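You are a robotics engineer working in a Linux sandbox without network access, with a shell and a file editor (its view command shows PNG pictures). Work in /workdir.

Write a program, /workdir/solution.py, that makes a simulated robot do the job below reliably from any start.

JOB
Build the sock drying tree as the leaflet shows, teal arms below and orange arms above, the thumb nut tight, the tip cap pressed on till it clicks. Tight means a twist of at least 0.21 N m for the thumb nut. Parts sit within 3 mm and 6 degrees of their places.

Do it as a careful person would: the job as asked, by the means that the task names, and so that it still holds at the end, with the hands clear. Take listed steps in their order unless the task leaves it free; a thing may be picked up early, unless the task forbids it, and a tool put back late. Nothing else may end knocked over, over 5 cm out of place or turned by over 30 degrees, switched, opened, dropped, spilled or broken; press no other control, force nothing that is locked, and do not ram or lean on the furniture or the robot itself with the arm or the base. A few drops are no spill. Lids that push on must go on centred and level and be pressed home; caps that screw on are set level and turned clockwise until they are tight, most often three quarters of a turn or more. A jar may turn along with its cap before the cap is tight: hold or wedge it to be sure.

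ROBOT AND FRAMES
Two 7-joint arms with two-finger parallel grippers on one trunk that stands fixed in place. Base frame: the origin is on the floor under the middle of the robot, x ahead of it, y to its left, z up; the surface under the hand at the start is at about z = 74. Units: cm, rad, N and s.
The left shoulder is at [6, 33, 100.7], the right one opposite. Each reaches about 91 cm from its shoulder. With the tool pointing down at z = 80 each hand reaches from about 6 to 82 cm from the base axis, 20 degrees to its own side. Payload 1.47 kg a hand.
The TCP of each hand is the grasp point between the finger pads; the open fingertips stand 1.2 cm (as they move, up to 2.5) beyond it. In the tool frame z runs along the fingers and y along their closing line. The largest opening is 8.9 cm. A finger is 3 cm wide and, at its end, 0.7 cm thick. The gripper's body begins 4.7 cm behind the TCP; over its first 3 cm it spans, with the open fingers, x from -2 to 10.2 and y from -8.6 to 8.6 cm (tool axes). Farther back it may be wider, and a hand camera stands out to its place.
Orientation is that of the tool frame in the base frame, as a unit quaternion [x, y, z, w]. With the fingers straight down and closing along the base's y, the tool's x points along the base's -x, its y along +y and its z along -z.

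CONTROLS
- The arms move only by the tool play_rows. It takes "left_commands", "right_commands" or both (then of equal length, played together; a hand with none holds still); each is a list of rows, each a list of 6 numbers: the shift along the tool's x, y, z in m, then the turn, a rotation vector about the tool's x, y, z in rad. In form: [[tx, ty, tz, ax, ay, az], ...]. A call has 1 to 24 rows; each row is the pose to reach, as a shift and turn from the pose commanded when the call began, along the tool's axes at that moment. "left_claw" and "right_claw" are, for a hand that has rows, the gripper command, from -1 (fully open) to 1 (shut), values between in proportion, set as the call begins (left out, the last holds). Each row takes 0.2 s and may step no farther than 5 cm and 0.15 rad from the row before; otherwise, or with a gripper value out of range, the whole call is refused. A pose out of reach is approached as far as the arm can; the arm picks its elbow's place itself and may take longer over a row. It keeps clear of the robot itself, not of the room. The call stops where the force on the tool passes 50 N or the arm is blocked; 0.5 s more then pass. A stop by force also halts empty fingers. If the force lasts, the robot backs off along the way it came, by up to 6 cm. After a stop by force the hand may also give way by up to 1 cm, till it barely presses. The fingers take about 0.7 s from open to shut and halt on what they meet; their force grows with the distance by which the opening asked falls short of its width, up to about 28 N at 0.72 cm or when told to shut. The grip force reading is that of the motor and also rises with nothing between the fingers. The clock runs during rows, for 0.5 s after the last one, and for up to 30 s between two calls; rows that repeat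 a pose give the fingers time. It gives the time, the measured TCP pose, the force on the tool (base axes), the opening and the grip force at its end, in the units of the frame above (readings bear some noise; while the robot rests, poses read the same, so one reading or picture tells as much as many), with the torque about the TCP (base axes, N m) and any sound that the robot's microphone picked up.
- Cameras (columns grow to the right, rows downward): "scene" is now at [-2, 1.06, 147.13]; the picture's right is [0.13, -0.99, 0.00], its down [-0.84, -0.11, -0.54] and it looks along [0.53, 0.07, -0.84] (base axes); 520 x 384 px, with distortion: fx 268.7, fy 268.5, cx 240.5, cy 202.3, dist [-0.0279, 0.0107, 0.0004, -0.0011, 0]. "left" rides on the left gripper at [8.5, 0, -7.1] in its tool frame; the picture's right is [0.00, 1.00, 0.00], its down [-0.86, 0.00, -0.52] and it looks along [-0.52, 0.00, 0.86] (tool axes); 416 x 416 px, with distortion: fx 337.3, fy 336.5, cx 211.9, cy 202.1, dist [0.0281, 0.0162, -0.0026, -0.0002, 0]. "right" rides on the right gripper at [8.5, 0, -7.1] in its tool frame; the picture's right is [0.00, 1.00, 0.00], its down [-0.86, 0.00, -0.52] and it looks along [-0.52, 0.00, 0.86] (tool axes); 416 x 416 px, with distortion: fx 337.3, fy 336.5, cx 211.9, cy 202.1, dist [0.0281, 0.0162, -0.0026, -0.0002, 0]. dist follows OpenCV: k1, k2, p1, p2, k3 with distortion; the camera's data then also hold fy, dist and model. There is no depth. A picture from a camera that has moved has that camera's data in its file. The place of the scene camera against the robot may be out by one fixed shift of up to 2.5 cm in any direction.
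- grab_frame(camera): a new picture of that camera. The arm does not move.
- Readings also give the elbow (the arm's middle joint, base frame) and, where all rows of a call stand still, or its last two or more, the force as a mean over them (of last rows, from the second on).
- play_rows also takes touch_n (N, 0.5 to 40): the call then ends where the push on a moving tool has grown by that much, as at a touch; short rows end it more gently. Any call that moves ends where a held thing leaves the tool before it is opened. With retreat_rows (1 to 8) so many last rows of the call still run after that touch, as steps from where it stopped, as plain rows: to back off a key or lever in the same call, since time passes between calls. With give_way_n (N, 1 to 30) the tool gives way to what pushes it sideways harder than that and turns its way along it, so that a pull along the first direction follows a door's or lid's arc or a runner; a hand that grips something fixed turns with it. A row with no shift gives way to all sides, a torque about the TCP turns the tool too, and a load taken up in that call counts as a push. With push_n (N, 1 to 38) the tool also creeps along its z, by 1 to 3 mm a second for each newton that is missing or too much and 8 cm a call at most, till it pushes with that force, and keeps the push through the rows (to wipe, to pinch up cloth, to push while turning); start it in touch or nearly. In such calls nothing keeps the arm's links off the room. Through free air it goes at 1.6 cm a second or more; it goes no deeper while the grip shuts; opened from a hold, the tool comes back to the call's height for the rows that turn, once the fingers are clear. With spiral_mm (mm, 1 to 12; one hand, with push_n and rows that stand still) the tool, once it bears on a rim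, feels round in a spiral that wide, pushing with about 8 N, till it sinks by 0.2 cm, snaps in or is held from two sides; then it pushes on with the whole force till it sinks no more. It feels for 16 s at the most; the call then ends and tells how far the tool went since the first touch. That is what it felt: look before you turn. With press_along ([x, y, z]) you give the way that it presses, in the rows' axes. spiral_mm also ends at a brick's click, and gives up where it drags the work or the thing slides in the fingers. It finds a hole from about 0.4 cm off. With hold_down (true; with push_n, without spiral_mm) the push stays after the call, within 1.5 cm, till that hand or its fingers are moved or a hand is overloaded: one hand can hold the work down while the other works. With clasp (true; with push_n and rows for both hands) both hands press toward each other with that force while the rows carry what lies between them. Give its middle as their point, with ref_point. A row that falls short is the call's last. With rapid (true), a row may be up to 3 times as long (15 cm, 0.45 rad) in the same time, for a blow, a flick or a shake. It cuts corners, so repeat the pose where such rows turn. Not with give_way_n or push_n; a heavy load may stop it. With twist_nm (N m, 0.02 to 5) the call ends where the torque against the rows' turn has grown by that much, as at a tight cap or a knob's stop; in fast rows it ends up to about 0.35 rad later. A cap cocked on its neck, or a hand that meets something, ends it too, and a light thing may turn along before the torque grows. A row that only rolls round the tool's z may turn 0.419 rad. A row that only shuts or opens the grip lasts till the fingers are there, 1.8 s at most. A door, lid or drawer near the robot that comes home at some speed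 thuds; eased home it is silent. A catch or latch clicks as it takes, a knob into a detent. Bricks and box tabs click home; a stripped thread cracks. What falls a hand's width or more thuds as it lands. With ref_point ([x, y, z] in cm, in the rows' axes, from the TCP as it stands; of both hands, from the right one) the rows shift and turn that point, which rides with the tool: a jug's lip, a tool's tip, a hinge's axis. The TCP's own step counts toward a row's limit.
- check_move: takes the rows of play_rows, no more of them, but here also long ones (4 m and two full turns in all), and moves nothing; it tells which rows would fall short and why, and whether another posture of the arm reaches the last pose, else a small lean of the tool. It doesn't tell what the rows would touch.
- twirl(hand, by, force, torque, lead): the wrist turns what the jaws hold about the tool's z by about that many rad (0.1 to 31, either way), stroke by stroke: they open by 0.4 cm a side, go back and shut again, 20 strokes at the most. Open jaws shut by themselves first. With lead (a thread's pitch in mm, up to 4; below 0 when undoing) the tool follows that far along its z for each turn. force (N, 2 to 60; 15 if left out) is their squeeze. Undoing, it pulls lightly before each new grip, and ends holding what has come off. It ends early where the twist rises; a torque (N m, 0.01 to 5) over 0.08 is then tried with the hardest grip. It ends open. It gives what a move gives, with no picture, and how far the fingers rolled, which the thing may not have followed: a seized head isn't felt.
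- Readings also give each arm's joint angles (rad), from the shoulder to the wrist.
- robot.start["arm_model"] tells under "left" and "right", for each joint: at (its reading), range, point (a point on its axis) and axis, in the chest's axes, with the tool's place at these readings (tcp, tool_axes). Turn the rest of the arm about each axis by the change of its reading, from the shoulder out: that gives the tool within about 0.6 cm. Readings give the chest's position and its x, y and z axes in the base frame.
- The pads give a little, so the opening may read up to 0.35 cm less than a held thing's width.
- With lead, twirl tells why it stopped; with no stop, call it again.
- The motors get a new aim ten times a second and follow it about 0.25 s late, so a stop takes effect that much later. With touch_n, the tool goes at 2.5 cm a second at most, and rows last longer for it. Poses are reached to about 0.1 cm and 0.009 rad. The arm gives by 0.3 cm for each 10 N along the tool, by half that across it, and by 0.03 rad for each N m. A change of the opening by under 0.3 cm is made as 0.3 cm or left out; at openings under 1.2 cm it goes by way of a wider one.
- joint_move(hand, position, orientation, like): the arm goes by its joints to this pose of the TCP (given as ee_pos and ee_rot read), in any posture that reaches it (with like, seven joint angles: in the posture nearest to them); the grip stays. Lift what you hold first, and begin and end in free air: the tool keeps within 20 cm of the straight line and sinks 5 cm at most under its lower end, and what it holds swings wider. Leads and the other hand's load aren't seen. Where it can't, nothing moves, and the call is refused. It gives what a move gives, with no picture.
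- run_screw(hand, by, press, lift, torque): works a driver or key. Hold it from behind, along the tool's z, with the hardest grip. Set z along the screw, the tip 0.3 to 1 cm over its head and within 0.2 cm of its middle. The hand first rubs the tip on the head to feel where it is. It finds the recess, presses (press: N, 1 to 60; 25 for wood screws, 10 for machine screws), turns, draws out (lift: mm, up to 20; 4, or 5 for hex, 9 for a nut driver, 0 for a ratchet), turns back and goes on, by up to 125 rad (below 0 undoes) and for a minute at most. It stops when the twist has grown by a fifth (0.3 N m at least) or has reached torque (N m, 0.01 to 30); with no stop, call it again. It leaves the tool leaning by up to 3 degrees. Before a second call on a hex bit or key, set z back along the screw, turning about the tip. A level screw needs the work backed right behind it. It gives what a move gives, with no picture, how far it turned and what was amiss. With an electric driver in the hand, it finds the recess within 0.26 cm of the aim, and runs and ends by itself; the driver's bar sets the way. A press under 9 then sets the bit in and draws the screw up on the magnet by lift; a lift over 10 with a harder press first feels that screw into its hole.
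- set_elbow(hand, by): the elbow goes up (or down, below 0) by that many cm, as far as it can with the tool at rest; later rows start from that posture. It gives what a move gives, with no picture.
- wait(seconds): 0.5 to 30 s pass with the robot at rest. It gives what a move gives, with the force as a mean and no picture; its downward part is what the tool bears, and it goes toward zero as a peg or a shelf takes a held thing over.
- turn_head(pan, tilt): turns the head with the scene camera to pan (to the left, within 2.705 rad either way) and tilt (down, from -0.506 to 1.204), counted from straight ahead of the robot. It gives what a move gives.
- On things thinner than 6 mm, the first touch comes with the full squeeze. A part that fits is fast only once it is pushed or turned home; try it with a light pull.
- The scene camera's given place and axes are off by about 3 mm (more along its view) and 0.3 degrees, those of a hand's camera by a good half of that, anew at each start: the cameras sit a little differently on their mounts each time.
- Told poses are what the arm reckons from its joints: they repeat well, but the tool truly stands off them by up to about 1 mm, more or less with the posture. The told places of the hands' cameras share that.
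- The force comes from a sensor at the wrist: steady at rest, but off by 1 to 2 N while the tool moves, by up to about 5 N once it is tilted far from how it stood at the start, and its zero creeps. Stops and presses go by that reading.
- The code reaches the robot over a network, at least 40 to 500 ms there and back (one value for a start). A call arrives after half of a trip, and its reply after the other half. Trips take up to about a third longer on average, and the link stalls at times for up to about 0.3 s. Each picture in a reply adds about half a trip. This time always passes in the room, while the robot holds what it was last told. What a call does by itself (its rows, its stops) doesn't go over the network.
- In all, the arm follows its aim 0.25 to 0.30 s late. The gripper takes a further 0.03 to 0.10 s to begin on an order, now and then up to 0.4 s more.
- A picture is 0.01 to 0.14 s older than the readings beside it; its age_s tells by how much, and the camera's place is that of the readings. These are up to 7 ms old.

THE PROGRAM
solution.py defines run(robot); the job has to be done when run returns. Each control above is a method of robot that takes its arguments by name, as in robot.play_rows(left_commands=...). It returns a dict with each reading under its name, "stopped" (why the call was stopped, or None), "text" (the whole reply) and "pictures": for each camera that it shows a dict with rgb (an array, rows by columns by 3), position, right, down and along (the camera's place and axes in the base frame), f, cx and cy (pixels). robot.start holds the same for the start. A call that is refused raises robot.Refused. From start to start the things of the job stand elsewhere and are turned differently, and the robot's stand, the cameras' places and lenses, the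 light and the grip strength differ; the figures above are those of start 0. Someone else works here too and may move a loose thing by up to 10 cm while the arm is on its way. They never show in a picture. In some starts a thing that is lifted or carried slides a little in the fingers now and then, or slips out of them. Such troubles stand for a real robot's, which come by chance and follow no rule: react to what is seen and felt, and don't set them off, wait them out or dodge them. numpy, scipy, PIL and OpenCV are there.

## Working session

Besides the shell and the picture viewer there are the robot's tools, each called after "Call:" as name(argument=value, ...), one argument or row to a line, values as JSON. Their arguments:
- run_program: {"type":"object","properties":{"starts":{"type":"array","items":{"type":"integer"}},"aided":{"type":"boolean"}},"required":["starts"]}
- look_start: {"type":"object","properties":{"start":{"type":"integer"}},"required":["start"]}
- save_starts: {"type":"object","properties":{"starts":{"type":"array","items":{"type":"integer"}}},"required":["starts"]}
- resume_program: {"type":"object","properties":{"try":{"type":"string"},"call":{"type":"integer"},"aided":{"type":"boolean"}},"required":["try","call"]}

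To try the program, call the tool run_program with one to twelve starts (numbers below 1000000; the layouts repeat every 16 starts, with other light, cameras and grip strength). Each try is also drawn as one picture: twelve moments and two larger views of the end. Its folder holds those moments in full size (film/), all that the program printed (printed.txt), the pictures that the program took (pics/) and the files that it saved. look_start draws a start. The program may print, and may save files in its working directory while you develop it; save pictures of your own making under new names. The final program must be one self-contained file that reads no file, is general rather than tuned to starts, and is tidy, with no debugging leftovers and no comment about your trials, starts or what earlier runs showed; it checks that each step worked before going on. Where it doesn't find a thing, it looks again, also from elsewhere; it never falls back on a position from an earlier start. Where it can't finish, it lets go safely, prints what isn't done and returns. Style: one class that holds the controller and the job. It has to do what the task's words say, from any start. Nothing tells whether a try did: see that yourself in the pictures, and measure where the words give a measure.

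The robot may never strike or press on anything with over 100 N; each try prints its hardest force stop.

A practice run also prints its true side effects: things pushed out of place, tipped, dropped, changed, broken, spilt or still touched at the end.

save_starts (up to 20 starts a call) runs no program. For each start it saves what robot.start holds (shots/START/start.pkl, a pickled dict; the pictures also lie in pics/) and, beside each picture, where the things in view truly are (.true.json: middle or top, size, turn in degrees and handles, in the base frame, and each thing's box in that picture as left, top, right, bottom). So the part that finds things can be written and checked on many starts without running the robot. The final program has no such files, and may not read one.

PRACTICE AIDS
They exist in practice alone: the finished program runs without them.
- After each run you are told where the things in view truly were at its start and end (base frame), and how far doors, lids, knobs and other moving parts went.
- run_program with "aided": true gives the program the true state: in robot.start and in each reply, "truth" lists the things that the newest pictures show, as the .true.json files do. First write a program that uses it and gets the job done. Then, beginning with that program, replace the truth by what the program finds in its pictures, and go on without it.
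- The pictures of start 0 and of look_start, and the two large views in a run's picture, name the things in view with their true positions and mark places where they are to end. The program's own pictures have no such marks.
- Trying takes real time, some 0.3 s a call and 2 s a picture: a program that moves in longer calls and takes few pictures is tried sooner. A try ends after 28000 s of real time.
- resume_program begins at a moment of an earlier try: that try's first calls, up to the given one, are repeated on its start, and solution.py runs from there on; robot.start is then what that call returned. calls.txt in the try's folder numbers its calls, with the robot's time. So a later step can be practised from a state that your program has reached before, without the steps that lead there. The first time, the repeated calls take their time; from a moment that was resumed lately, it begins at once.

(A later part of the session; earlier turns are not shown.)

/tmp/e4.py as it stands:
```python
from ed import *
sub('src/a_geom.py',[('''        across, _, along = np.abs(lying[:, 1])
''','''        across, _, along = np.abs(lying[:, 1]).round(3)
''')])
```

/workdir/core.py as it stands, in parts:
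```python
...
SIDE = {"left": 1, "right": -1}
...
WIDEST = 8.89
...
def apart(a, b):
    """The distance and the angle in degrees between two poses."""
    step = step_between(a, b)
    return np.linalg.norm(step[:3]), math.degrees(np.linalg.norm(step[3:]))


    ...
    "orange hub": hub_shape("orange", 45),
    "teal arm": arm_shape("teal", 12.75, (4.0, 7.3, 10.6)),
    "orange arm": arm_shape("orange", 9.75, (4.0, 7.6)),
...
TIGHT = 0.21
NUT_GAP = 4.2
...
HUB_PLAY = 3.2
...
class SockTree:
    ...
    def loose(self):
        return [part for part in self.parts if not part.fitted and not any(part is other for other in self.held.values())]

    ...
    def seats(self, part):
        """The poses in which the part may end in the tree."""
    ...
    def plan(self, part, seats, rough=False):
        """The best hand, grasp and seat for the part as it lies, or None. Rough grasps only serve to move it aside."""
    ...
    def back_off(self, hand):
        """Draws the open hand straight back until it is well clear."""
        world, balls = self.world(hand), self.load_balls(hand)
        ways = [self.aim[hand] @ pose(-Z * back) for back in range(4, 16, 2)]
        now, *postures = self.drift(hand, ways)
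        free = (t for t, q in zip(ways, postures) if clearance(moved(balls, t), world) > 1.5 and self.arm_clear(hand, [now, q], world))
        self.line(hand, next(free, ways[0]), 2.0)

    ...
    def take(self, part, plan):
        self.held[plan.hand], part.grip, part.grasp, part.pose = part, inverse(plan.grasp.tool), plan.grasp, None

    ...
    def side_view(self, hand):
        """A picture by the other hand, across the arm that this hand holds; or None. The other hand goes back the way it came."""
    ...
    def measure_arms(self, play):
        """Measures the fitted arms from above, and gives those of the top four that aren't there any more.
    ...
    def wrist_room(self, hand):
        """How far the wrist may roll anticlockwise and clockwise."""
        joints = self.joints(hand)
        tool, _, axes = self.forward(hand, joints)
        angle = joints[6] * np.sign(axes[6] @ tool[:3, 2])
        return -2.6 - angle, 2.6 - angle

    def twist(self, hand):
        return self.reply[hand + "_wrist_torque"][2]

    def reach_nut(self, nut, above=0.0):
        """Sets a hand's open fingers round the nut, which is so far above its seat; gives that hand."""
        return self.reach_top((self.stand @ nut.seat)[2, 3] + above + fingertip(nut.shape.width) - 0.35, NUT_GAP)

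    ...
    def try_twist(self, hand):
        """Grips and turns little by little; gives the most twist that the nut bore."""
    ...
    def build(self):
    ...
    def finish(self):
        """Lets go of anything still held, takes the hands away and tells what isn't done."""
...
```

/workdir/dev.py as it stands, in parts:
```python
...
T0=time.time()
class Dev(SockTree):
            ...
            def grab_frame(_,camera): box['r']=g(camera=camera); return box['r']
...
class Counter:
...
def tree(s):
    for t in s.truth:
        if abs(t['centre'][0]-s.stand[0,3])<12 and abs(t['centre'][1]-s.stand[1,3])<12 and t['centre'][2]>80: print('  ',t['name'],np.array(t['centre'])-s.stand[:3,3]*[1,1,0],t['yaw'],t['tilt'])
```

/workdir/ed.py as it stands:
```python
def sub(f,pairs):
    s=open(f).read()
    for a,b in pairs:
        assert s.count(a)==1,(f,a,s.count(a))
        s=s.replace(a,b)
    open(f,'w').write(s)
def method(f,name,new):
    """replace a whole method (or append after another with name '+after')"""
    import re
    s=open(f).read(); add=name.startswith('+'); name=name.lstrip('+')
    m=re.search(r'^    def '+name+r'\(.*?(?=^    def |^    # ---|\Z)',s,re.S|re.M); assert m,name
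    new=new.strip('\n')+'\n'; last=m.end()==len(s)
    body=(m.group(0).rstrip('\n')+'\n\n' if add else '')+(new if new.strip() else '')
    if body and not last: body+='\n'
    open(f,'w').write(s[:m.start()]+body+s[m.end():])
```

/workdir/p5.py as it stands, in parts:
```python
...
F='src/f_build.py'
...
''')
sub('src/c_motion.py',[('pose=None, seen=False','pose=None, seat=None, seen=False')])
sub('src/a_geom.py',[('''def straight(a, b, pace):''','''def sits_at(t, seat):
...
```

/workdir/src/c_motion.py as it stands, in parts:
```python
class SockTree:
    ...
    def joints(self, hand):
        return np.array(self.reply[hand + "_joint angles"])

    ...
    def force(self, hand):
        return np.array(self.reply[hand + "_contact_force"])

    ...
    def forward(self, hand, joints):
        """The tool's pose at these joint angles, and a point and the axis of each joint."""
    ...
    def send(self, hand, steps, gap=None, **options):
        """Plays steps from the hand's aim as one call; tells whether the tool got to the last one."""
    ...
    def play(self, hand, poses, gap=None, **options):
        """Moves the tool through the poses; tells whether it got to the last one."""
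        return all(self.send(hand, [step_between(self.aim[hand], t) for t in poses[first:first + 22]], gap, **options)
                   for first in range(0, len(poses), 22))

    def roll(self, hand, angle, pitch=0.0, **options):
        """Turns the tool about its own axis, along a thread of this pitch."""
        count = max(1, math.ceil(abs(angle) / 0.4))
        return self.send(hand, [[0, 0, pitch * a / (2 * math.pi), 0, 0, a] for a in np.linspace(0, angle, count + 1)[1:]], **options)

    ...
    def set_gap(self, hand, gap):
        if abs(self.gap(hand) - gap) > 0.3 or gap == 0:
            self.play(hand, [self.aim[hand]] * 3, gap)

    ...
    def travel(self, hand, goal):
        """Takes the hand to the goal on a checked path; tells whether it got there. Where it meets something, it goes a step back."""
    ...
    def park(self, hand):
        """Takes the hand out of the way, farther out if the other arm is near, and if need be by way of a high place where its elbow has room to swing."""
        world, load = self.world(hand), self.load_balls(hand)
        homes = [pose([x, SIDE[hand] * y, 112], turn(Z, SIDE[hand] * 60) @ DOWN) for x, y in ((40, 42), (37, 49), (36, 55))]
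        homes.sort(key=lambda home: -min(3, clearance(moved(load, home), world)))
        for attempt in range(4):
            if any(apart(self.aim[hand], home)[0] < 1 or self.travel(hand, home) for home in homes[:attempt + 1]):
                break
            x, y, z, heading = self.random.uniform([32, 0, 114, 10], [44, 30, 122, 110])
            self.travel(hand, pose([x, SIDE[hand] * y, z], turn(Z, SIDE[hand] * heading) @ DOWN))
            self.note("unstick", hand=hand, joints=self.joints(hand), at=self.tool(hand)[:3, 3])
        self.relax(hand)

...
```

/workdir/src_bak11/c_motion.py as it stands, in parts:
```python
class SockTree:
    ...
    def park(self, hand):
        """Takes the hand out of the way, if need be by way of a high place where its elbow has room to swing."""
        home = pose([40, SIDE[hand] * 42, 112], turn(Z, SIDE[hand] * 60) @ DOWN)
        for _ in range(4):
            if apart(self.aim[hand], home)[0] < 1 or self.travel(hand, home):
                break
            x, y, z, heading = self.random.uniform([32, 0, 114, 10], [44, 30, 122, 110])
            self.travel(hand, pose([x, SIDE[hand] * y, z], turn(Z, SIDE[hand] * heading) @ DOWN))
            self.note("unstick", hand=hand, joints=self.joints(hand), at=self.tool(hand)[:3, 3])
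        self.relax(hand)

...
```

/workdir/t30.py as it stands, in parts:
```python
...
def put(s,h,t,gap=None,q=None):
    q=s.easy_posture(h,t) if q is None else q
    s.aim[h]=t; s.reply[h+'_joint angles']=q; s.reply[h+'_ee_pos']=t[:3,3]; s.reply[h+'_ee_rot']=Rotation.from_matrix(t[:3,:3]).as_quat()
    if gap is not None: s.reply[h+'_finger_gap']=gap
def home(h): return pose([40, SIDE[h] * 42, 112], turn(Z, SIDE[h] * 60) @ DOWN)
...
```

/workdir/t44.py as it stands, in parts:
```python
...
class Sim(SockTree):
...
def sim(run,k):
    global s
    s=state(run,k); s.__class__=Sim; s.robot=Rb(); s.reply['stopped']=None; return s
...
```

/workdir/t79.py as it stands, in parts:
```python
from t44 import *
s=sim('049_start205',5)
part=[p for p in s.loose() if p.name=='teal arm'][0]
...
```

```bash
cd /workdir && cat > /tmp/e.py <<'E'
from ed import *
sub('src/c_motion.py',[("""        for attempt in range(4):
            if any(apart(self.aim[hand], home)[0] < 1 or self.travel(hand, home) for home in homes[:attempt + 1]):""","""        for _ in range(4):
            if any(apart(self.aim[hand], home)[0] < 1 or self.travel(hand, home) for home in homes):""")])
E
PYTHONPATH=. python3 /tmp/e.py
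cat > e8.py <<'E'
import traceback,sys,io
class Dev2(Dev):
    def st(s,tag):
        T=s.robot.grab_frame(camera='scene').get('truth') or []
        A=[t for t in T if 'teal clip' in t['name']]; H=[t for t in T if 'spacer' in t['name'] or 'hub' in t['name']]; N=[t for t in T if 'nut' in t['name']]
        print('XX',tag,'arms',A and np.mean([(t['yaw']+45)%90-45 for t in A]).round(1),H and np.mean([t['centre'][:2] for t in H],0),'nut',N and N[0]['yaw'])
    def variant(s,nut,v):
        hand=s.reach_nut(nut); F=lambda: (s.force(hand)@s.aim[hand][:3,:3]).round(1)
        s.roll(hand,s.wrist_room(hand)[0]+2.6); s.set_gap(hand,0); s.send(hand,[[0,0,0,0,0,-0.06*k] for k in range(1,15)]); s.set_gap(hand,NUT_GAP)
        s.st(v+' before')
        s.roll(hand,s.wrist_room(hand)[0]+s.random.uniform(0.5,2.5)); f0=F(); s.set_gap(hand,0); f1=F(); f2=None
        if v in 'BC': s.play(hand,[s.aim[hand]]*6,give_way_n=1); f2=F()
        q=s.joints(hand)[6]
        try: s.send(hand,[[0,0,0,0,0,0.08*k] for k in range(1,22)],twist_nm=TIGHT,**({'give_way_n':2} if v=='C' else {}))
        except s.robot.Refused as e: print('refused',e)
        print('XX  F',f0,f1,f2,F(),'turn %.2f'%abs(s.joints(hand)[6]-q),bool(s.reply['stopped']),'%.2f'%s.twist(hand))
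        s.set_gap(hand,NUT_GAP); s.try_twist(hand); s.set_gap(hand,NUT_GAP); s.st(v+' after')
        s.back_off(hand)
def run(robot):
    log=open('log.txt','w',buffering=1); out=sys.stdout; sys.stdout=log
    s=Dev2(Counter(robot)); err=''
    try: s.build()
    except Exception: err=traceback.format_exc(); print(err)
    try:
        s.measure_arms(HUB_PLAY); tree(s)
        for v in 'ABCABC': s.variant(s.parts[-2],v)
    except Exception: print(traceback.format_exc())
    sys.stdout=out; s.finish(); print(err[-300:],f'real {time.time()-T0:.0f} cpu {time.process_time():.0f} twist {s.twist_borne:.2f}')
E
python3 mk.py e8.py; cat > t81.py <<'E'
from t44 import *
import t44
s=sim('049_start205',5)
part=[p for p in s.loose() if p.name=='teal arm'][0]
for h in SIDE: put(s,h,home(h),WIDEST)
pl=s.plan(part,s.seats(part)); s.take(part,pl)
q=np.array([0.85,1.05,0.68,0.66,-0.76,2.04,-0.37]); put(s,'left',s.forward('left',q)[0],1.0,q)
Sim.look=lambda s,h:print('look',s.aim[h][:3,3],s.joints(h))
t=time.time(); s.side_view('left'); print(s.aim['right'][:3,3],s.joints('right'),time.time()-t)
E
python3 -u t81.py
```

```text
look [ 49.15 -19.06 107.51] [0.09 0.24 0.09 1.43 0.25 1.86 0.64]
[ 37. -49. 112.] [-0.34 -0.42 -0.1   2.01 -0.04  1.55 -2.53] 15.895266056060791
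```

```bash
cd /workdir && ls && cat e8.py && cat mk.py && cat e4.py && wc -l src/*.py solution.py
```

```text
ba.py
core.py
crop.py
data.py
dev.py
e1.py
e2.py
e20.py
e21.py
e22.py
e23.py
e24.py
e25.py
e26.py
e3.py
e4.py
e5.py
e6.py
e7.py
e8.py
ed.py
final_047.py
geo.py
lg.sh
lib0.py
m2.py
m3.py
meas.py
mk.py
mont.py
o1.txt
o2.txt
p1.py
p2.py
p3.py
p4.py
p5.py
p6.py
p7.py
p8.py
pairs.pk
pairs2.pk
pics
proto_base.py
runs
shots
small.pk
solution.py
src
src_bak1
src_bak10
src_bak11
src_bak2
src_bak3
src_bak4
src_bak5
src_bak6
src_bak7
src_bak8
src_bak9
start0
t1.py
t10.py
t11.py
t12.py
t13.py
t14.py
t15.py
t16.py
t17.py
t18.py
t19.py
t2.py
t20.py
t21.py
t22.py
t23.py
t24.py
t25.py
t26.py
t27.py
t28.py
t29.py
t3.py
t30.py
t31.py
t32.py
t33.py
t34.py
t35.py
t36.py
t37.py
t38.py
t39.py
t4.py
t40.py
t41.py
t42.py
t43.py
t44.py
t45.py
t46.py
t47.py
t48.py
t49.py
t5.py
t50.py
t51.py
t52.py
t53.py
t54.py
t55.py
t56.py
t57.py
t58.py
t59.py
t6.py
t60.py
t61.py
t62.py
t63.py
t64.py
t65.py
t66.py
t67.py
t68.py
t69.py
t7.py
t70.py
t71.py
t72.py
t73.py
t74.py
t75.py
t76.py
t77.py
t78.py
t79.py
t8.py
t80.py
t81.py
t9.py
v
vis.py
import traceback,sys,io
class Dev2(Dev):
    def st(s,tag):
        T=s.robot.grab_frame(camera='scene').get('truth') or []
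        A=[t for t in T if 'teal clip' in t['name']]; H=[t for t in T if 'spacer' in t['name'] or 'hub' in t['name']]; N=[t for t in T if 'nut' in t['name']]
        print('XX',tag,'arms',A and np.mean([(t['yaw']+45)%90-45 for t in A]).round(1),H and np.mean([t['centre'][:2] for t in H],0),'nut',N and N[0]['yaw'])
    def variant(s,nut,v):
        hand=s.reach_nut(nut); F=lambda: (s.force(hand)@s.aim[hand][:3,:3]).round(1)
        s.roll(hand,s.wrist_room(hand)[0]+2.6); s.set_gap(hand,0); s.send(hand,[[0,0,0,0,0,-0.06*k] for k in range(1,15)]); s.set_gap(hand,NUT_GAP)
        s.st(v+' before')
        s.roll(hand,s.wrist_room(hand)[0]+s.random.uniform(0.5,2.5)); f0=F(); s.set_gap(hand,0); f1=F(); f2=None
        if v in 'BC': s.play(hand,[s.aim[hand]]*6,give_way_n=1); f2=F()
        q=s.joints(hand)[6]
        try: s.send(hand,[[0,0,0,0,0,0.08*k] for k in range(1,22)],twist_nm=TIGHT,**({'give_way_n':2} if v=='C' else {}))
        except s.robot.Refused as e: print('refused',e)
        print('XX  F',f0,f1,f2,F(),'turn %.2f'%abs(s.joints(hand)[6]-q),bool(s.reply['stopped']),'%.2f'%s.twist(hand))
        s.set_gap(hand,NUT_GAP); s.try_twist(hand); s.set_gap(hand,NUT_GAP); s.st(v+' after')
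        s.back_off(hand)
def run(robot):
    log=open('log.txt','w',buffering=1); out=sys.stdout; sys.stdout=log
    s=Dev2(Counter(robot)); err=''
    try: s.build()
    except Exception: err=traceback.format_exc(); print(err)
    try:
        s.measure_arms(HUB_PLAY); tree(s)
        for v in 'ABCABC': s.variant(s.parts[-2],v)
    except Exception: print(traceback.format_exc())
    sys.stdout=out; s.finish(); print(err[-300:],f'real {time.time()-T0:.0f} cpu {time.process_time():.0f} twist {s.twist_borne:.2f}')
import sys,glob,ast,re
src=''.join(open(f).read() for f in sorted(glob.glob('/workdir/src/[a-y]_*.py')))
open('/workdir/core.py','w').write(src)
if len(sys.argv)>1:
    out=src+'\n'+open('/workdir/dev.py').read()+'\n'+open(sys.argv[1]).read()
else:
    src=src[:src.index('\n    def note(self')]
    out=''.join(l for l in src.splitlines(True) if not l.strip().startswith('self.note('))+open('/workdir/src/z_run.py').read()
    assert 'note' not in out
    tree=ast.parse(out)
    words=re.findall(r'\w+',out)
    for n in ast.walk(tree):
        if isinstance(n,ast.FunctionDef):
            if words.count(n.name)<2 and n.name not in('__init__','run'): print('unused function',n.name)
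            loads={x.id for x in ast.walk(n) if isinstance(x,ast.Name) and isinstance(x.ctx,ast.Load)}
            for v in ({x.id for x in ast.walk(n) if isinstance(x,ast.Name) and isinstance(x.ctx,ast.Store)}|{a.arg for a in n.args.args})-loads-{'_','self'}: print('unused',v,'in',n.name)
    for n in tree.body:
        if isinstance(n,ast.Assign):
            for x in ast.walk(n.targets[0]):
                if isinstance(x,ast.Name) and words.count(x.id)<2: print('unused const',x.id)
    print(len(out.splitlines()),'lines, longest',max(map(len,out.splitlines())))
open('/workdir/solution.py','w').write(out)
compile(out,'solution.py','exec')
import traceback,sys,io
def run(robot):
    log=open('log.txt','w',buffering=1); out=sys.stdout; sys.stdout=log
    s=Dev(Counter(robot)); err=''
    try: s.build()
    except Exception: err=traceback.format_exc(); print(err)
    try:
        s.follow_stand('left' if s.aim['left'][1,3]<40 else 'right'); tree(s)
    except Exception: print(traceback.format_exc())
    sys.stdout=out; s.finish(); print(err[-300:],f'real {time.time()-T0:.0f} cpu {time.process_time():.0f} twist {s.twist_borne:.2f}')
   421 src/a_geom.py
   394 src/b_vision.py
   347 src/c_motion.py
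   150 src/d_setup.py
   406 src/e_job.py
   393 src/f_build.py
     9 src/z_run.py
  2217 solution.py
  4337 total
```

```bash
cd /workdir && cat src/f_build.py src/z_run.py dev.py
```

```text
    # ----------------------------------------------------------------- fitting

    def line_up(self, hand, part):
        """Holds the part over its way in, by what the cameras show; tells whether it does."""
        for measured in (False, True):
            over = pose(Z * 2) @ self.entry(part, self.stand @ part.seat)
            if not self.travel(hand, over @ inverse(part.grip)) or not self.holds(hand):
                return False
            side = self.side_view(hand) if part.shape.kind == "arm" else None
            if self.track_stand([self.check_grip(hand, side)]) or measured:
                break
            self.follow_stand(hand)
        seat = self.stand @ part.seat
        if not self.holds(hand) or self.held_way(hand, [seat]) is None or not part.grip_known and len(part.misses) < 4:
            return False
        needed = min(self.descent(part, seat), LEAD_IN)
        return self.trim(hand, self.entry(part, seat) @ inverse(part.grip)) and self.arm_depth(hand, needed) == needed

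    def sink(self, hand, caught, depth, pace):
        """Lowers the hand by depth, feeling for the hole if it stops about where the part should catch; tells whether it got down."""
        start, level, enough = self.aim[hand], self.tool(hand)[2, 3], max(caught, depth - 0.5)

        def sunk():
            return level - self.tool(hand)[2, 3]

        self.line(hand, pose(-Z * min(depth, caught + 0.2)) @ start, pace, touch_n=3)
        self.note("touch", caught=caught, depth=depth, first=sunk())
        if sunk() < 0.35:
            return False
        for attempt in range(3):
            if attempt:
                self.play(hand, [self.aim[hand]] * 2, push_n=2.5, spiral_mm=4, press_along=(-self.aim[hand][2, :3]).tolist())
                self.note("spiral", got=self.tool(hand)[:3, 3] - start[:3, 3], why=self.reply["stopped"])
            if self.holds(hand) and sunk() > caught:
                self.shift(hand, -Z * (depth - sunk()), 0.25, touch_n=6)
                self.note("sink", got=self.tool(hand)[:3, 3] - start[:3, 3], force=self.force(hand))
            if not self.holds(hand) or sunk() > min(enough, caught + 0.6):
                break
        return self.holds(hand) and sunk() > enough

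    def slide_in(self, hand, part, seat):
        """Lowers a part over the pole, or an arm's peg into its socket, as far as the hand can go."""
        travel = self.descent(part, seat)
        if part.shape.kind == "arm":
            return self.sink(hand, 1.0, travel, 0.15)
        if part.shape.kind == "nut":
            return self.sink(hand, 1.6, travel, 0.15)
        if part.shape.kind == "cap":
            return self.sink(hand, 1.2, travel - 0.15, 0.15)
        depth = self.arm_depth(hand, self.lowest(self.aim[hand], hand_balls(self.gap(hand) + 0.5), self.world(hand), travel))
        return self.sink(hand, min(depth - 0.25, LEAD_IN - 0.5), depth, 0.25)

    def confirm(self, hand, part):
        """Looks for the part at its seat, or higher up on the pole; tells whether it sits where it should."""
        self.set_gap(hand, WIDEST)
        views = [self.look(hand)]
        for heading in (90, 20, None):
            views[-1].load = placed(part.shape.solids, part.pose)
            if not self.track_stand(views[-1:]) and len(views) == 2:
                self.follow_stand(hand)
            views[-1].load, seat = [], self.stand @ part.seat
            if part.shape.kind == "arm":
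                guesses = [seat @ spin(Z, a) @ spin(Y, b) for a in (0, -3, 3, -6, 6) for b in (3, 0, 7, 12, -6)]
                spread = [0.08, 0.08, 0.1, 1, 3, 3]
            else:
                guesses = [pose(Z * up) @ seat for up in np.arange(0, self.entry(part, seat)[2, 3] - seat[2, 3], 0.3)]
                spread = [0.06, 0.06, 0.3, 2, 2, 3]
            result = best_fit(views, part.shape, guesses, spread, self.screens(part))
            filled, _, _ = coverage(views, [evidence(view, part.shape.colour, []) for view in views], part.shape, result.pose)
            seen = result.match > 0.6 and result.count > 20 and filled > (0.5 if len(views) > 1 else 0.7)
            self.note("confirm", step=step_between(seat, result.pose), match=result.match, count=result.count, filled=filled)
            if seen and sits_at(result.pose, seat):
                part.pose = result.pose
                return True
            view = heading and self.view_of(hand, self.middle(part), 22, SIDE[hand] * heading, 45)
            views += [view] if view else []
        part.pose = result.pose if seen else None
        return False

    def install(self, hand, part, seat):
        """Brings the held part to its seat and lets go; tells whether it sits there."""
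        part.seat = inverse(self.stand) @ seat
        tried = []
        for _ in range(4):
            ready, seat = self.line_up(hand, part), self.stand @ part.seat
            if ready and self.slide_in(hand, part, seat):
                self.let_go(hand, seat)
                if part.shape.kind == "nut":
                    self.run_down(part, THREAD_LENGTH)
                return self.confirm(hand, part)
            if not self.holds(hand):
                return False
            if ready:
                self.shift(hand, Z * (self.entry(part, seat)[2, 3] - (self.aim[hand] @ part.grip)[2, 3]), 0.5)
                continue
            tried.append(seat)
            seat = self.held_way(hand, [t for t in self.seats(part) if all(apart(t, other)[1] > 20 for other in tried)])
            if seat is None:
                break
            part.seat = inverse(self.stand) @ seat
        if self.holds(hand):
            self.put_down(hand)
        return False

    def hands_by_nearness(self):
        return sorted(SIDE, key=lambda hand: np.linalg.norm(self.aim[hand][:3, 3] - self.stand[:3, 3]))

    def arms(self):
        """The fitted arms, the lower ones first."""
        return [part for part in self.fitted() if part.shape.kind == "arm"]

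    def seat_of(self, arm, lead):
        """The arm's seat; that of an upper arm is turned anticlockwise by lead degrees."""
        return self.stand @ spin(Z, lead * (arm.shape.colour == "orange")) @ arm.seat

    def sideways(self, lead=0.0):
        """How far the middle of each fitted arm lies to the left of its seat."""
        return np.array([apply(inverse(self.seat_of(arm, lead)), self.middle(arm))[1] for arm in self.arms()])

    def measure_arms(self, play):
        """Measures the fitted arms from above, and gives those of the top four that aren't there any more.

        Once there are upper arms, the foot is taken to have turned by as much as the lower ones have, less play degrees.
        """
        hand, arms, before, gone = self.hands_by_nearness()[0], self.arms(), self.sideways(), []
        self.park(OTHER[hand])
        self.set_gap(hand, WIDEST)
        target = np.array([*self.stand[:2, 3], arms[-1].pose[2, 3]])
        views = [self.view_of(hand, target, 34, SIDE[hand] * heading, 18) for heading in (20, 110)]
        views = [view for view in views if view is not None]
        if not views or not self.track_stand(views):
            self.follow_stand(hand)
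        for arm in arms[::-1] if views else []:
            guesses = [arm.pose @ spin(Z, a) for a in (0, -3, 3, -6, 6, -9, 9, -12)]
            result = best_fit(views, arm.shape, guesses, [0.1, 0.1, 0.1, 1, 3, 3], self.screens(arm))
            filled, seen, _ = coverage(views, [evidence(view, arm.shape.colour, []) for view in views], arm.shape, result.pose)
            self.note("arm", match=result.match, filled=filled, step=step_between(self.stand @ arm.seat, result.pose))
            if result.match > 0.5:
                arm.pose = result.pose
            elif seen > 2 and filled < 0.5 and arm.name == arms[-1].name:
                gone.append(arm)
        if len(arms) > 4:
            radius = np.linalg.norm(self.middle(arms[0])[:2] - self.stand[:2, 3])
            turned = math.degrees(np.median((self.sideways() - before)[:4]) / radius)
            self.stand = self.stand @ spin(Z, turned - np.clip(turned, -play, play))
            self.note("foot", turned=turned, heading=heading_of(self.stand), sides=self.sideways())
        return gone

    def straighten(self, lead, play):
        """Nips the arms until they point straight out, the upper ones lead degrees anticlockwise of that; gives those that are gone."""
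        gone = self.measure_arms(play)
        for _ in range(6):
            errors = self.sideways(lead)
            self.note("sides", errors=errors)
            if gone or abs(errors[-4:].mean()) < 0.09 and np.abs(errors).max() < 0.18:
                break
            arm = self.arms()[np.abs(errors).argmax()]
            self.nip(arm, self.seat_of(arm, lead), np.abs(errors).max())
            gone = self.measure_arms(HUB_PLAY)
        return gone

    def nip(self, arm, seat, error):
        """Turns a fitted arm, which lies so far to one side, into line with its seat by shutting the fingers on it."""
        arm.pose = seat @ spin(Y, math.degrees(step_between(seat, arm.pose)[4]))
        plan = self.plan(arm, [seat])
        if plan is not None:
            plan.gap += 2 * error
            self.park(OTHER[plan.hand])
            self.set_gap(plan.hand, plan.gap)
            tool = arm.pose @ plan.grasp.tool
            if self.travel(plan.hand, tool @ pose(-Z * 5)) and self.close_on(plan.hand, tool, plan):
                self.set_gap(plan.hand, plan.gap)
                self.back_off(plan.hand)
            else:
                arm.misses.append((plan.hand, tool))
            self.set_gap(plan.hand, WIDEST)

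    def reach_top(self, level, gap):
        """Takes a hand, pointing straight down with this opening, to this height on the pole's axis; gives that hand."""
        options = [pose([*self.stand[:2, 3], level], turn(Z, heading) @ DOWN) for heading in range(0, 360, 30)]
        for hand in self.hands_by_nearness():
            self.park(OTHER[hand])
            self.set_gap(hand, gap)
            postures = [self.easy_posture(hand, pose(Z * 3) @ t) for t in options]
            for _, k in sorted((strain(q), k) for k, q in enumerate(postures) if q is not None):
                if self.travel(hand, pose(Z * 3) @ options[k]) and self.trim(hand, options[k]):
                    return hand
        raise RuntimeError("the top of the pole is out of reach")

    def wrist_room(self, hand):
        """How far the wrist may roll anticlockwise and clockwise."""
        joints = self.joints(hand)
        tool, _, axes = self.forward(hand, joints)
        angle = joints[6] * np.sign(axes[6] @ tool[:3, 2])
        return -2.6 - angle, 2.6 - angle

    def twist(self, hand):
        return self.reply[hand + "_wrist_torque"][2]

    def reach_nut(self, nut, above=0.0):
        """Sets a hand's open fingers round the nut, which is so far above its seat; gives that hand."""
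        return self.reach_top((self.stand @ nut.seat)[2, 3] + above + fingertip(nut.shape.width) - 0.35, NUT_GAP)

    def run_down(self, nut, above):
        """Turns the nut, which sits on its thread so far above its seat, down until it is snug. That lifts the drooping arms level."""
        hand = self.reach_nut(nut, above)
        end, stops = self.aim[hand][2, 3] - above, 0
        for _ in range(14):
            self.roll(hand, self.wrist_room(hand)[0])
            self.set_gap(hand, 0)
            left = max(0, self.aim[hand][2, 3] - end)
            self.roll(hand, self.wrist_room(hand)[1], min(THREAD_PITCH, left), twist_nm=0.1)
            stops = stops + 1 if self.reply["stopped"] else 0
            self.note("stroke", left=left, twist=self.twist(hand), force=self.force(hand), why=self.reply["stopped"])
            self.set_gap(hand, NUT_GAP)
            if left < 0.13 * stops:
                break
        for arm in self.arms():
            arm.pose = pose(arm.pose[:3, 3], turn(Z, heading_of(arm.pose)))
        self.back_off(hand)

    def turn_tight(self, nut):
        """Turns the snug nut slowly until it bears more than the twist asked for."""
        hand = self.reach_nut(nut)
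        for attempt in range(8):
            self.roll(hand, self.wrist_room(hand)[0] + 1 + 0.25 * attempt)
            self.set_gap(hand, 0)
            self.send(hand, [[0, 0, 0, 0, 0, 0.08 * k] for k in range(1, 22)], twist_nm=TIGHT)
            self.note("turned", force=self.force(hand), why=self.reply["stopped"])
            self.set_gap(hand, NUT_GAP)
            self.twist_borne = self.try_twist(hand)
            self.set_gap(hand, NUT_GAP)
            if self.twist_borne > TIGHT + 0.035:
                break
        self.back_off(hand)

    def slacken(self, nut):
        hand = self.reach_nut(nut)
        self.roll(hand, self.wrist_room(hand)[0] + 2.6)
        self.set_gap(hand, 0)
        self.send(hand, [[0, 0, 0, 0, 0, -0.11 * k] for k in range(1, 22)])
        self.twist_borne = 0.0
        self.set_gap(hand, NUT_GAP)
        self.back_off(hand)

    def tighten(self, nut):
        """Tightens the snug nut. It takes the upper arms along, so they are set straight first and measured afterwards."""
        self.straighten(LATE_DRAG, play=0)
        self.turn_tight(nut)
        self.measure_arms(play=0)

    def true_up(self, nut, limit):
        """Undoes the nut and tightens it anew if an arm was last measured farther out of line than the limit."""
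        for _ in range(2):
            if np.abs(self.sideways()).max() > limit:
                self.note("true up", sides=self.sideways())
                self.slacken(nut)
                self.straighten(EARLY_DRAG + LATE_DRAG, play=0)
                self.run_down(nut, 0)
                self.tighten(nut)

    def try_twist(self, hand):
        """Grips and turns little by little; gives the most twist that the nut bore."""
        zero, twists = self.twist(hand), [0.0]
        self.set_gap(hand, 0)
        while len(twists) < 16 and max(twists) < TIGHT + 0.045:
            self.roll(hand, 0.025 if twists[-1] > TIGHT - 0.09 else 0.04)
            twists.append(self.twist(hand) - zero)
        self.note("twists", twists=twists, zero=zero, force=self.force(hand))
        return max(twists)

    def press_home(self, cap):
        """Presses the cap, which sits on the stud, with shut fingertips until it clicks; tells whether it is still there."""
        hand = self.reach_top((self.stand @ cap.seat)[2, 3] + cap.shape.height / 2 + fingertip(0) + 0.9, 0)
        self.shift(hand, -Z * 1.5, 0.15, touch_n=3)
        for force in (12, 20, 28, 38, 38):
            if self.clicks == 0:
                self.play(hand, [self.aim[hand]] * 8, push_n=force, give_way_n=2)
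                self.note("push", force=self.force(hand), at=self.tool(hand)[:3, 3], clicks=self.clicks)
        self.play(hand, [self.aim[hand]] * 8, push_n=1, give_way_n=2)
        self.shift(hand, Z * 4, 1.0)
        return self.confirm(hand, cap)

    # --------------------------------------------------------------------- job

    def choose(self, name):
        """The loose part of this name to take next: first one that is caught in the tree, then one on its side, which needs the most room there."""
        def known():
            return [part for part in self.loose() if part.name == name and part.pose is not None]

        if self.missing() or not known():
            self.look_again()
        return min(known(), default=None, key=lambda part: (self.middle(part)[2] < BOARD_TOP + 9, len(part.misses) // 2, abs(part.pose[2, 2]) > 0.7,
                                                           np.linalg.norm(self.middle(part) - self.stand[:3, 3])))

    def make_room(self, part):
        """Moves aside a loose part that lies next to this one."""
        middle = self.middle(part)
        others = [other for other in self.loose() if other is not part and other.pose is not None]
        for other in sorted(others, key=lambda other: np.linalg.norm(self.middle(other) - middle))[:2]:
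            views = other.pose is not None and np.linalg.norm(self.middle(other) - middle) < 12 and self.inspect(other)
            if views and self.set_aside(other, views):
                return

    def clear_shadow(self):
        """Moves the parts that would lie under the arms out to where a hand can get at them."""
        spans = (0, 14.5), (45, 10.5), (90, 14.5), (135, 10.5)
        arms = stack([placed([block([-reach, -0.5, -5], [reach, 0.5, 10])], self.stand @ spin(Z, a))[0] for a, reach in spans])
        for part in self.loose():
            if part.name != "teal arm" and part.pose is not None and clearance(np.array([[*self.middle(part), 2.0]]), arms) < 4:
                views = self.inspect(part)
                if views:
                    self.set_aside(part, views)

    def in_place(self, part):
        """Tells whether a part that counts as loose sits at a seat after all. A nut on its thread is turned down first."""
        if part.seat is None:
            return False
        seat = self.stand @ part.seat
        above = part.pose[2, 3] - seat[2, 3]
        if part.shape.kind == "nut" and self.on_pole(part.pose) and above < THREAD_LENGTH + 0.3:
            self.run_down(part, max(0, above))
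            return self.confirm(self.hands_by_nearness()[0], part)
        return any(sits_at(part.pose, t) for t in self.seats(part) if apart(t, seat)[0] < 1)

    def add(self, name):
        """Puts a part of this name in its place in the tree."""
        for _ in range(14):
            part = self.choose(name)
            views = part and self.inspect(part)
            if views and (self.in_place(part) or (plan := self.fetch(part, views)) and self.install(plan.hand, part, plan.seat)):
                part.fitted = True
                return part
        raise RuntimeError(f"the {name} could not be fitted")

    def add_cap(self, nut):
        """Sets the cap on, makes sure that no arm was pushed aside in fetching it, and presses it home."""
        cap = self.parts[-1]
        for _ in range(3):
            if not cap.fitted:
                self.clicks = 0
                self.add(cap.name)
                self.measure_arms(HUB_PLAY)
                self.true_up(nut, 0.28)
            cap.fitted = self.press_home(cap)
            if cap.fitted and self.clicks:
                return

    def add_arms(self, colour):
        """Fills the four sockets of a hub with the arms of its colour."""
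        for _ in range(4):
            while sum(arm.shape.colour == colour for arm in self.arms()) < 4:
                self.add(colour + " arm")
            gone = self.straighten(EARLY_DRAG + LATE_DRAG, HUB_PLAY)
            if not gone:
                return
            for arm in gone:
                arm.fitted, arm.pose = False, None
        raise RuntimeError(f"the {colour} arms do not stay in their hub")

    def build(self):
        self.survey()
        self.add("long spacer")
        self.add("teal hub")
        self.clear_shadow()
        self.add_arms("teal")
        self.add("lock disc")
        self.add("short spacer")
        self.add("orange hub")
        self.add_arms("orange")
        self.add("lock disc")
        nut = self.add("thumb nut")
        self.tighten(nut)
        self.true_up(nut, 0.24)
        self.add_cap(nut)

    def finish(self):
        """Lets go of anything still held, takes the hands away and tells what isn't done."""
        for hand in SIDE:
            if self.holds(hand):
                self.put_down(hand)
        for hand in SIDE:
            self.park(hand)
        undone = STEPS[len(self.fitted()):]
        if self.twist_borne < TIGHT:
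            undone.append("tightening the thumb nut")
        if "tip cap" not in undone and not self.clicks:
            undone.append("clicking the tip cap home")
        print("Not done: " + ", ".join(undone) if undone else "The tree is built.")

    def note(self, tag, **values):
        pass


def run(robot):
    tree = SockTree(robot)
    try:
        tree.build()
    except Exception as trouble:
        print(f"Stopped: {trouble}")
    tree.finish()
import pickle,time
np.set_printoptions(suppress=True,precision=2,linewidth=220)
T0=time.time()
class Dev(SockTree):
    n=0; truth=[]; SAVE=True
    def look(s,camera,tag=''):
        g=s.robot.grab_frame; box={}
        class R:
            def grab_frame(_,camera): box['r']=g(camera=camera); return box['r']
        rb=s.robot; s.robot=R()
        try: v=SockTree.look(s,camera)
        finally: s.robot=rb
        s.truth=box['r'].get('truth') or []
        if s.SAVE:
            p=dict(box['r']['pictures'][camera]); p.update(fitted=len(s.fitted()),held=s.held.get(camera) and (s.held[camera].name,s.held[camera].grip),stand=s.stand,truth=s.truth,hand=v.hand,white=s.white.get(camera),frame=v.frame,fingers=v.fingers,tool=getattr(v,'tool',None),t=s.reply['t'])
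            pickle.dump(p,open(f'{s.n:03d}_{camera}{tag}.pkl','wb'))
        v.n=s.n; s.n+=1
        return v
    def rep(s,h,tag):
        l=s.reply; print(tag,l['t'],l[h+'_ee_pos'],'F',l[h+'_contact_force'],'T',l[h+'_wrist_torque'],'gap',l[h+'_finger_gap'],l[h+'_finger_force'],(l['stopped'] or '')[:110],[x for x in l['text'].split('\n') if not x.startswith(('left_','right_','chest','head','t:','left joints','right joints','stopped'))])
    def note(s,tag,**k):
        def f(n,v):
            if n in('step','change','error'): v=np.array(v)*[1,1,1,57.3,57.3,57.3]
            if n=='text': return v[v.find('short:'):][:260]
            if isinstance(v,str): return v[20:90] if len(v)>30 else v
            if isinstance(v,(tuple,list,np.ndarray)): return '['+' '.join(f'{float(x):.2f}'.rstrip('0').rstrip('.') for x in v)+']'
            return f'{v:.2f}' if isinstance(v,float) else str(v)
        print(f' {time.time()-T0:.0f}/{time.process_time():.0f}',tag,' '.join(f'{n}={f(n,v)}' for n,v in k.items()))
    def send(s,hand,steps,gap=None,**o):
        Q=s.drift(hand,[s.aim[hand]@step_pose(x) for x in steps])[1:]
        ok=SockTree.send(s,hand,steps,gap,**o)
        if ok and len(Q)==len(steps):
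            e=np.linalg.norm(s.arm_balls(hand,Q[-1])-s.arm_balls(hand,s.joints(hand)),axis=1)
            if e[2:].max()>1.5: print('   DRIFT',hand,s.robot.k,len(steps),e[0].round(1),e[2:].max().round(1),e[7:].max().round(1),Q[-1],s.joints(hand))
        if not ok and not {'touch_n','push_n','twist_nm'}&set(o): print('   PLAY failed',hand,s.robot.k,(s.reply['stopped'] or 'short')[:150],s.tool(hand)[:3,3],'gap',s.gap(hand))
        for x in s.reply['text'].split('\n'):
            if x.startswith('heard'): print('  ',x,s.robot.k)
        return ok
    def travel(s,hand,goal):
        t=time.process_time(); ok=SockTree.travel(s,hand,goal)
        if time.process_time()-t>3: print('   slow travel',ok,round(time.process_time()-t),goal[:3,3])
        return ok
    def add(s,name):
        p=SockTree.add(s,name); show(s,p); print(f'== {len(s.fitted())} t={s.reply["t"]} calls={s.robot.k}')
        try: save(s,str(len(s.fitted())))
        except Exception as e: print(e)
        return p
    def tr(s,name):
        for t in s.truth:
            if name in t['name']: print('   truth',t['name'],t['centre'],t['yaw'],t['tilt'])
class Counter:
    def __init__(s,r): s.r=r; s.k=0; s.start=r.start; s.Refused=r.Refused
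    def __getattr__(s,name):
        f=getattr(s.r,name)
        def g(**kw):
            s.k+=1; r=f(**kw)
            for x in r.get('text','').split('\n'):
                if any(w in x for w in('leant','ramm','struck','bump','blocked')) and name!='check_move': print('  LEAN',s.k,name,x[:140],r.get('left_ee_pos'),r.get('right_ee_pos'))
            return r
        return g
def save(s,tag):
    d={k:v for k,v in s.__dict__.items() if k!='robot'}; d['reply']={k:v for k,v in s.reply.items() if k!='pictures'}
    pickle.dump((s.robot.k,d),open(f'state_{tag}.pk','wb'))
def restore(robot,f):
    s=Dev.__new__(Dev); k,d=pickle.load(open(f,'rb')); s.__dict__.update(d); s.robot=Counter(robot); s.robot.k=k
    for p in s.parts: p.shape=SHAPES[p.name]
    return s
def dstep(a,b): return step_between(a,b)*[1,1,1,57.3,57.3,57.3]
def show(s,p):
    sh=p.shape; c=apply(p.pose,[sh.length/2-.31,0,-.94]) if sh.kind=='arm' else p.pose[:3,3]
    T=[t for t in s.truth if all(w in t['name'] for w in p.name.split())]
    t=min(T,key=lambda t:np.linalg.norm(c-t['centre'])) if T else None
    print('   ',p.name,c,'yaw %.1f tilt %.1f'%(math.degrees(math.atan2(p.pose[1,0],p.pose[0,0])),math.degrees(math.acos(min(1,abs(p.pose[2,2]))))),'| truth',t and (t['centre'],t['yaw'],t['tilt']))
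def tree(s):
    for t in s.truth:
        if abs(t['centre'][0]-s.stand[0,3])<12 and abs(t['centre'][1]-s.stand[1,3])<12 and t['centre'][2]>80: print('  ',t['name'],np.array(t['centre'])-s.stand[:3,3]*[1,1,0],t['yaw'],t['tilt'])
```

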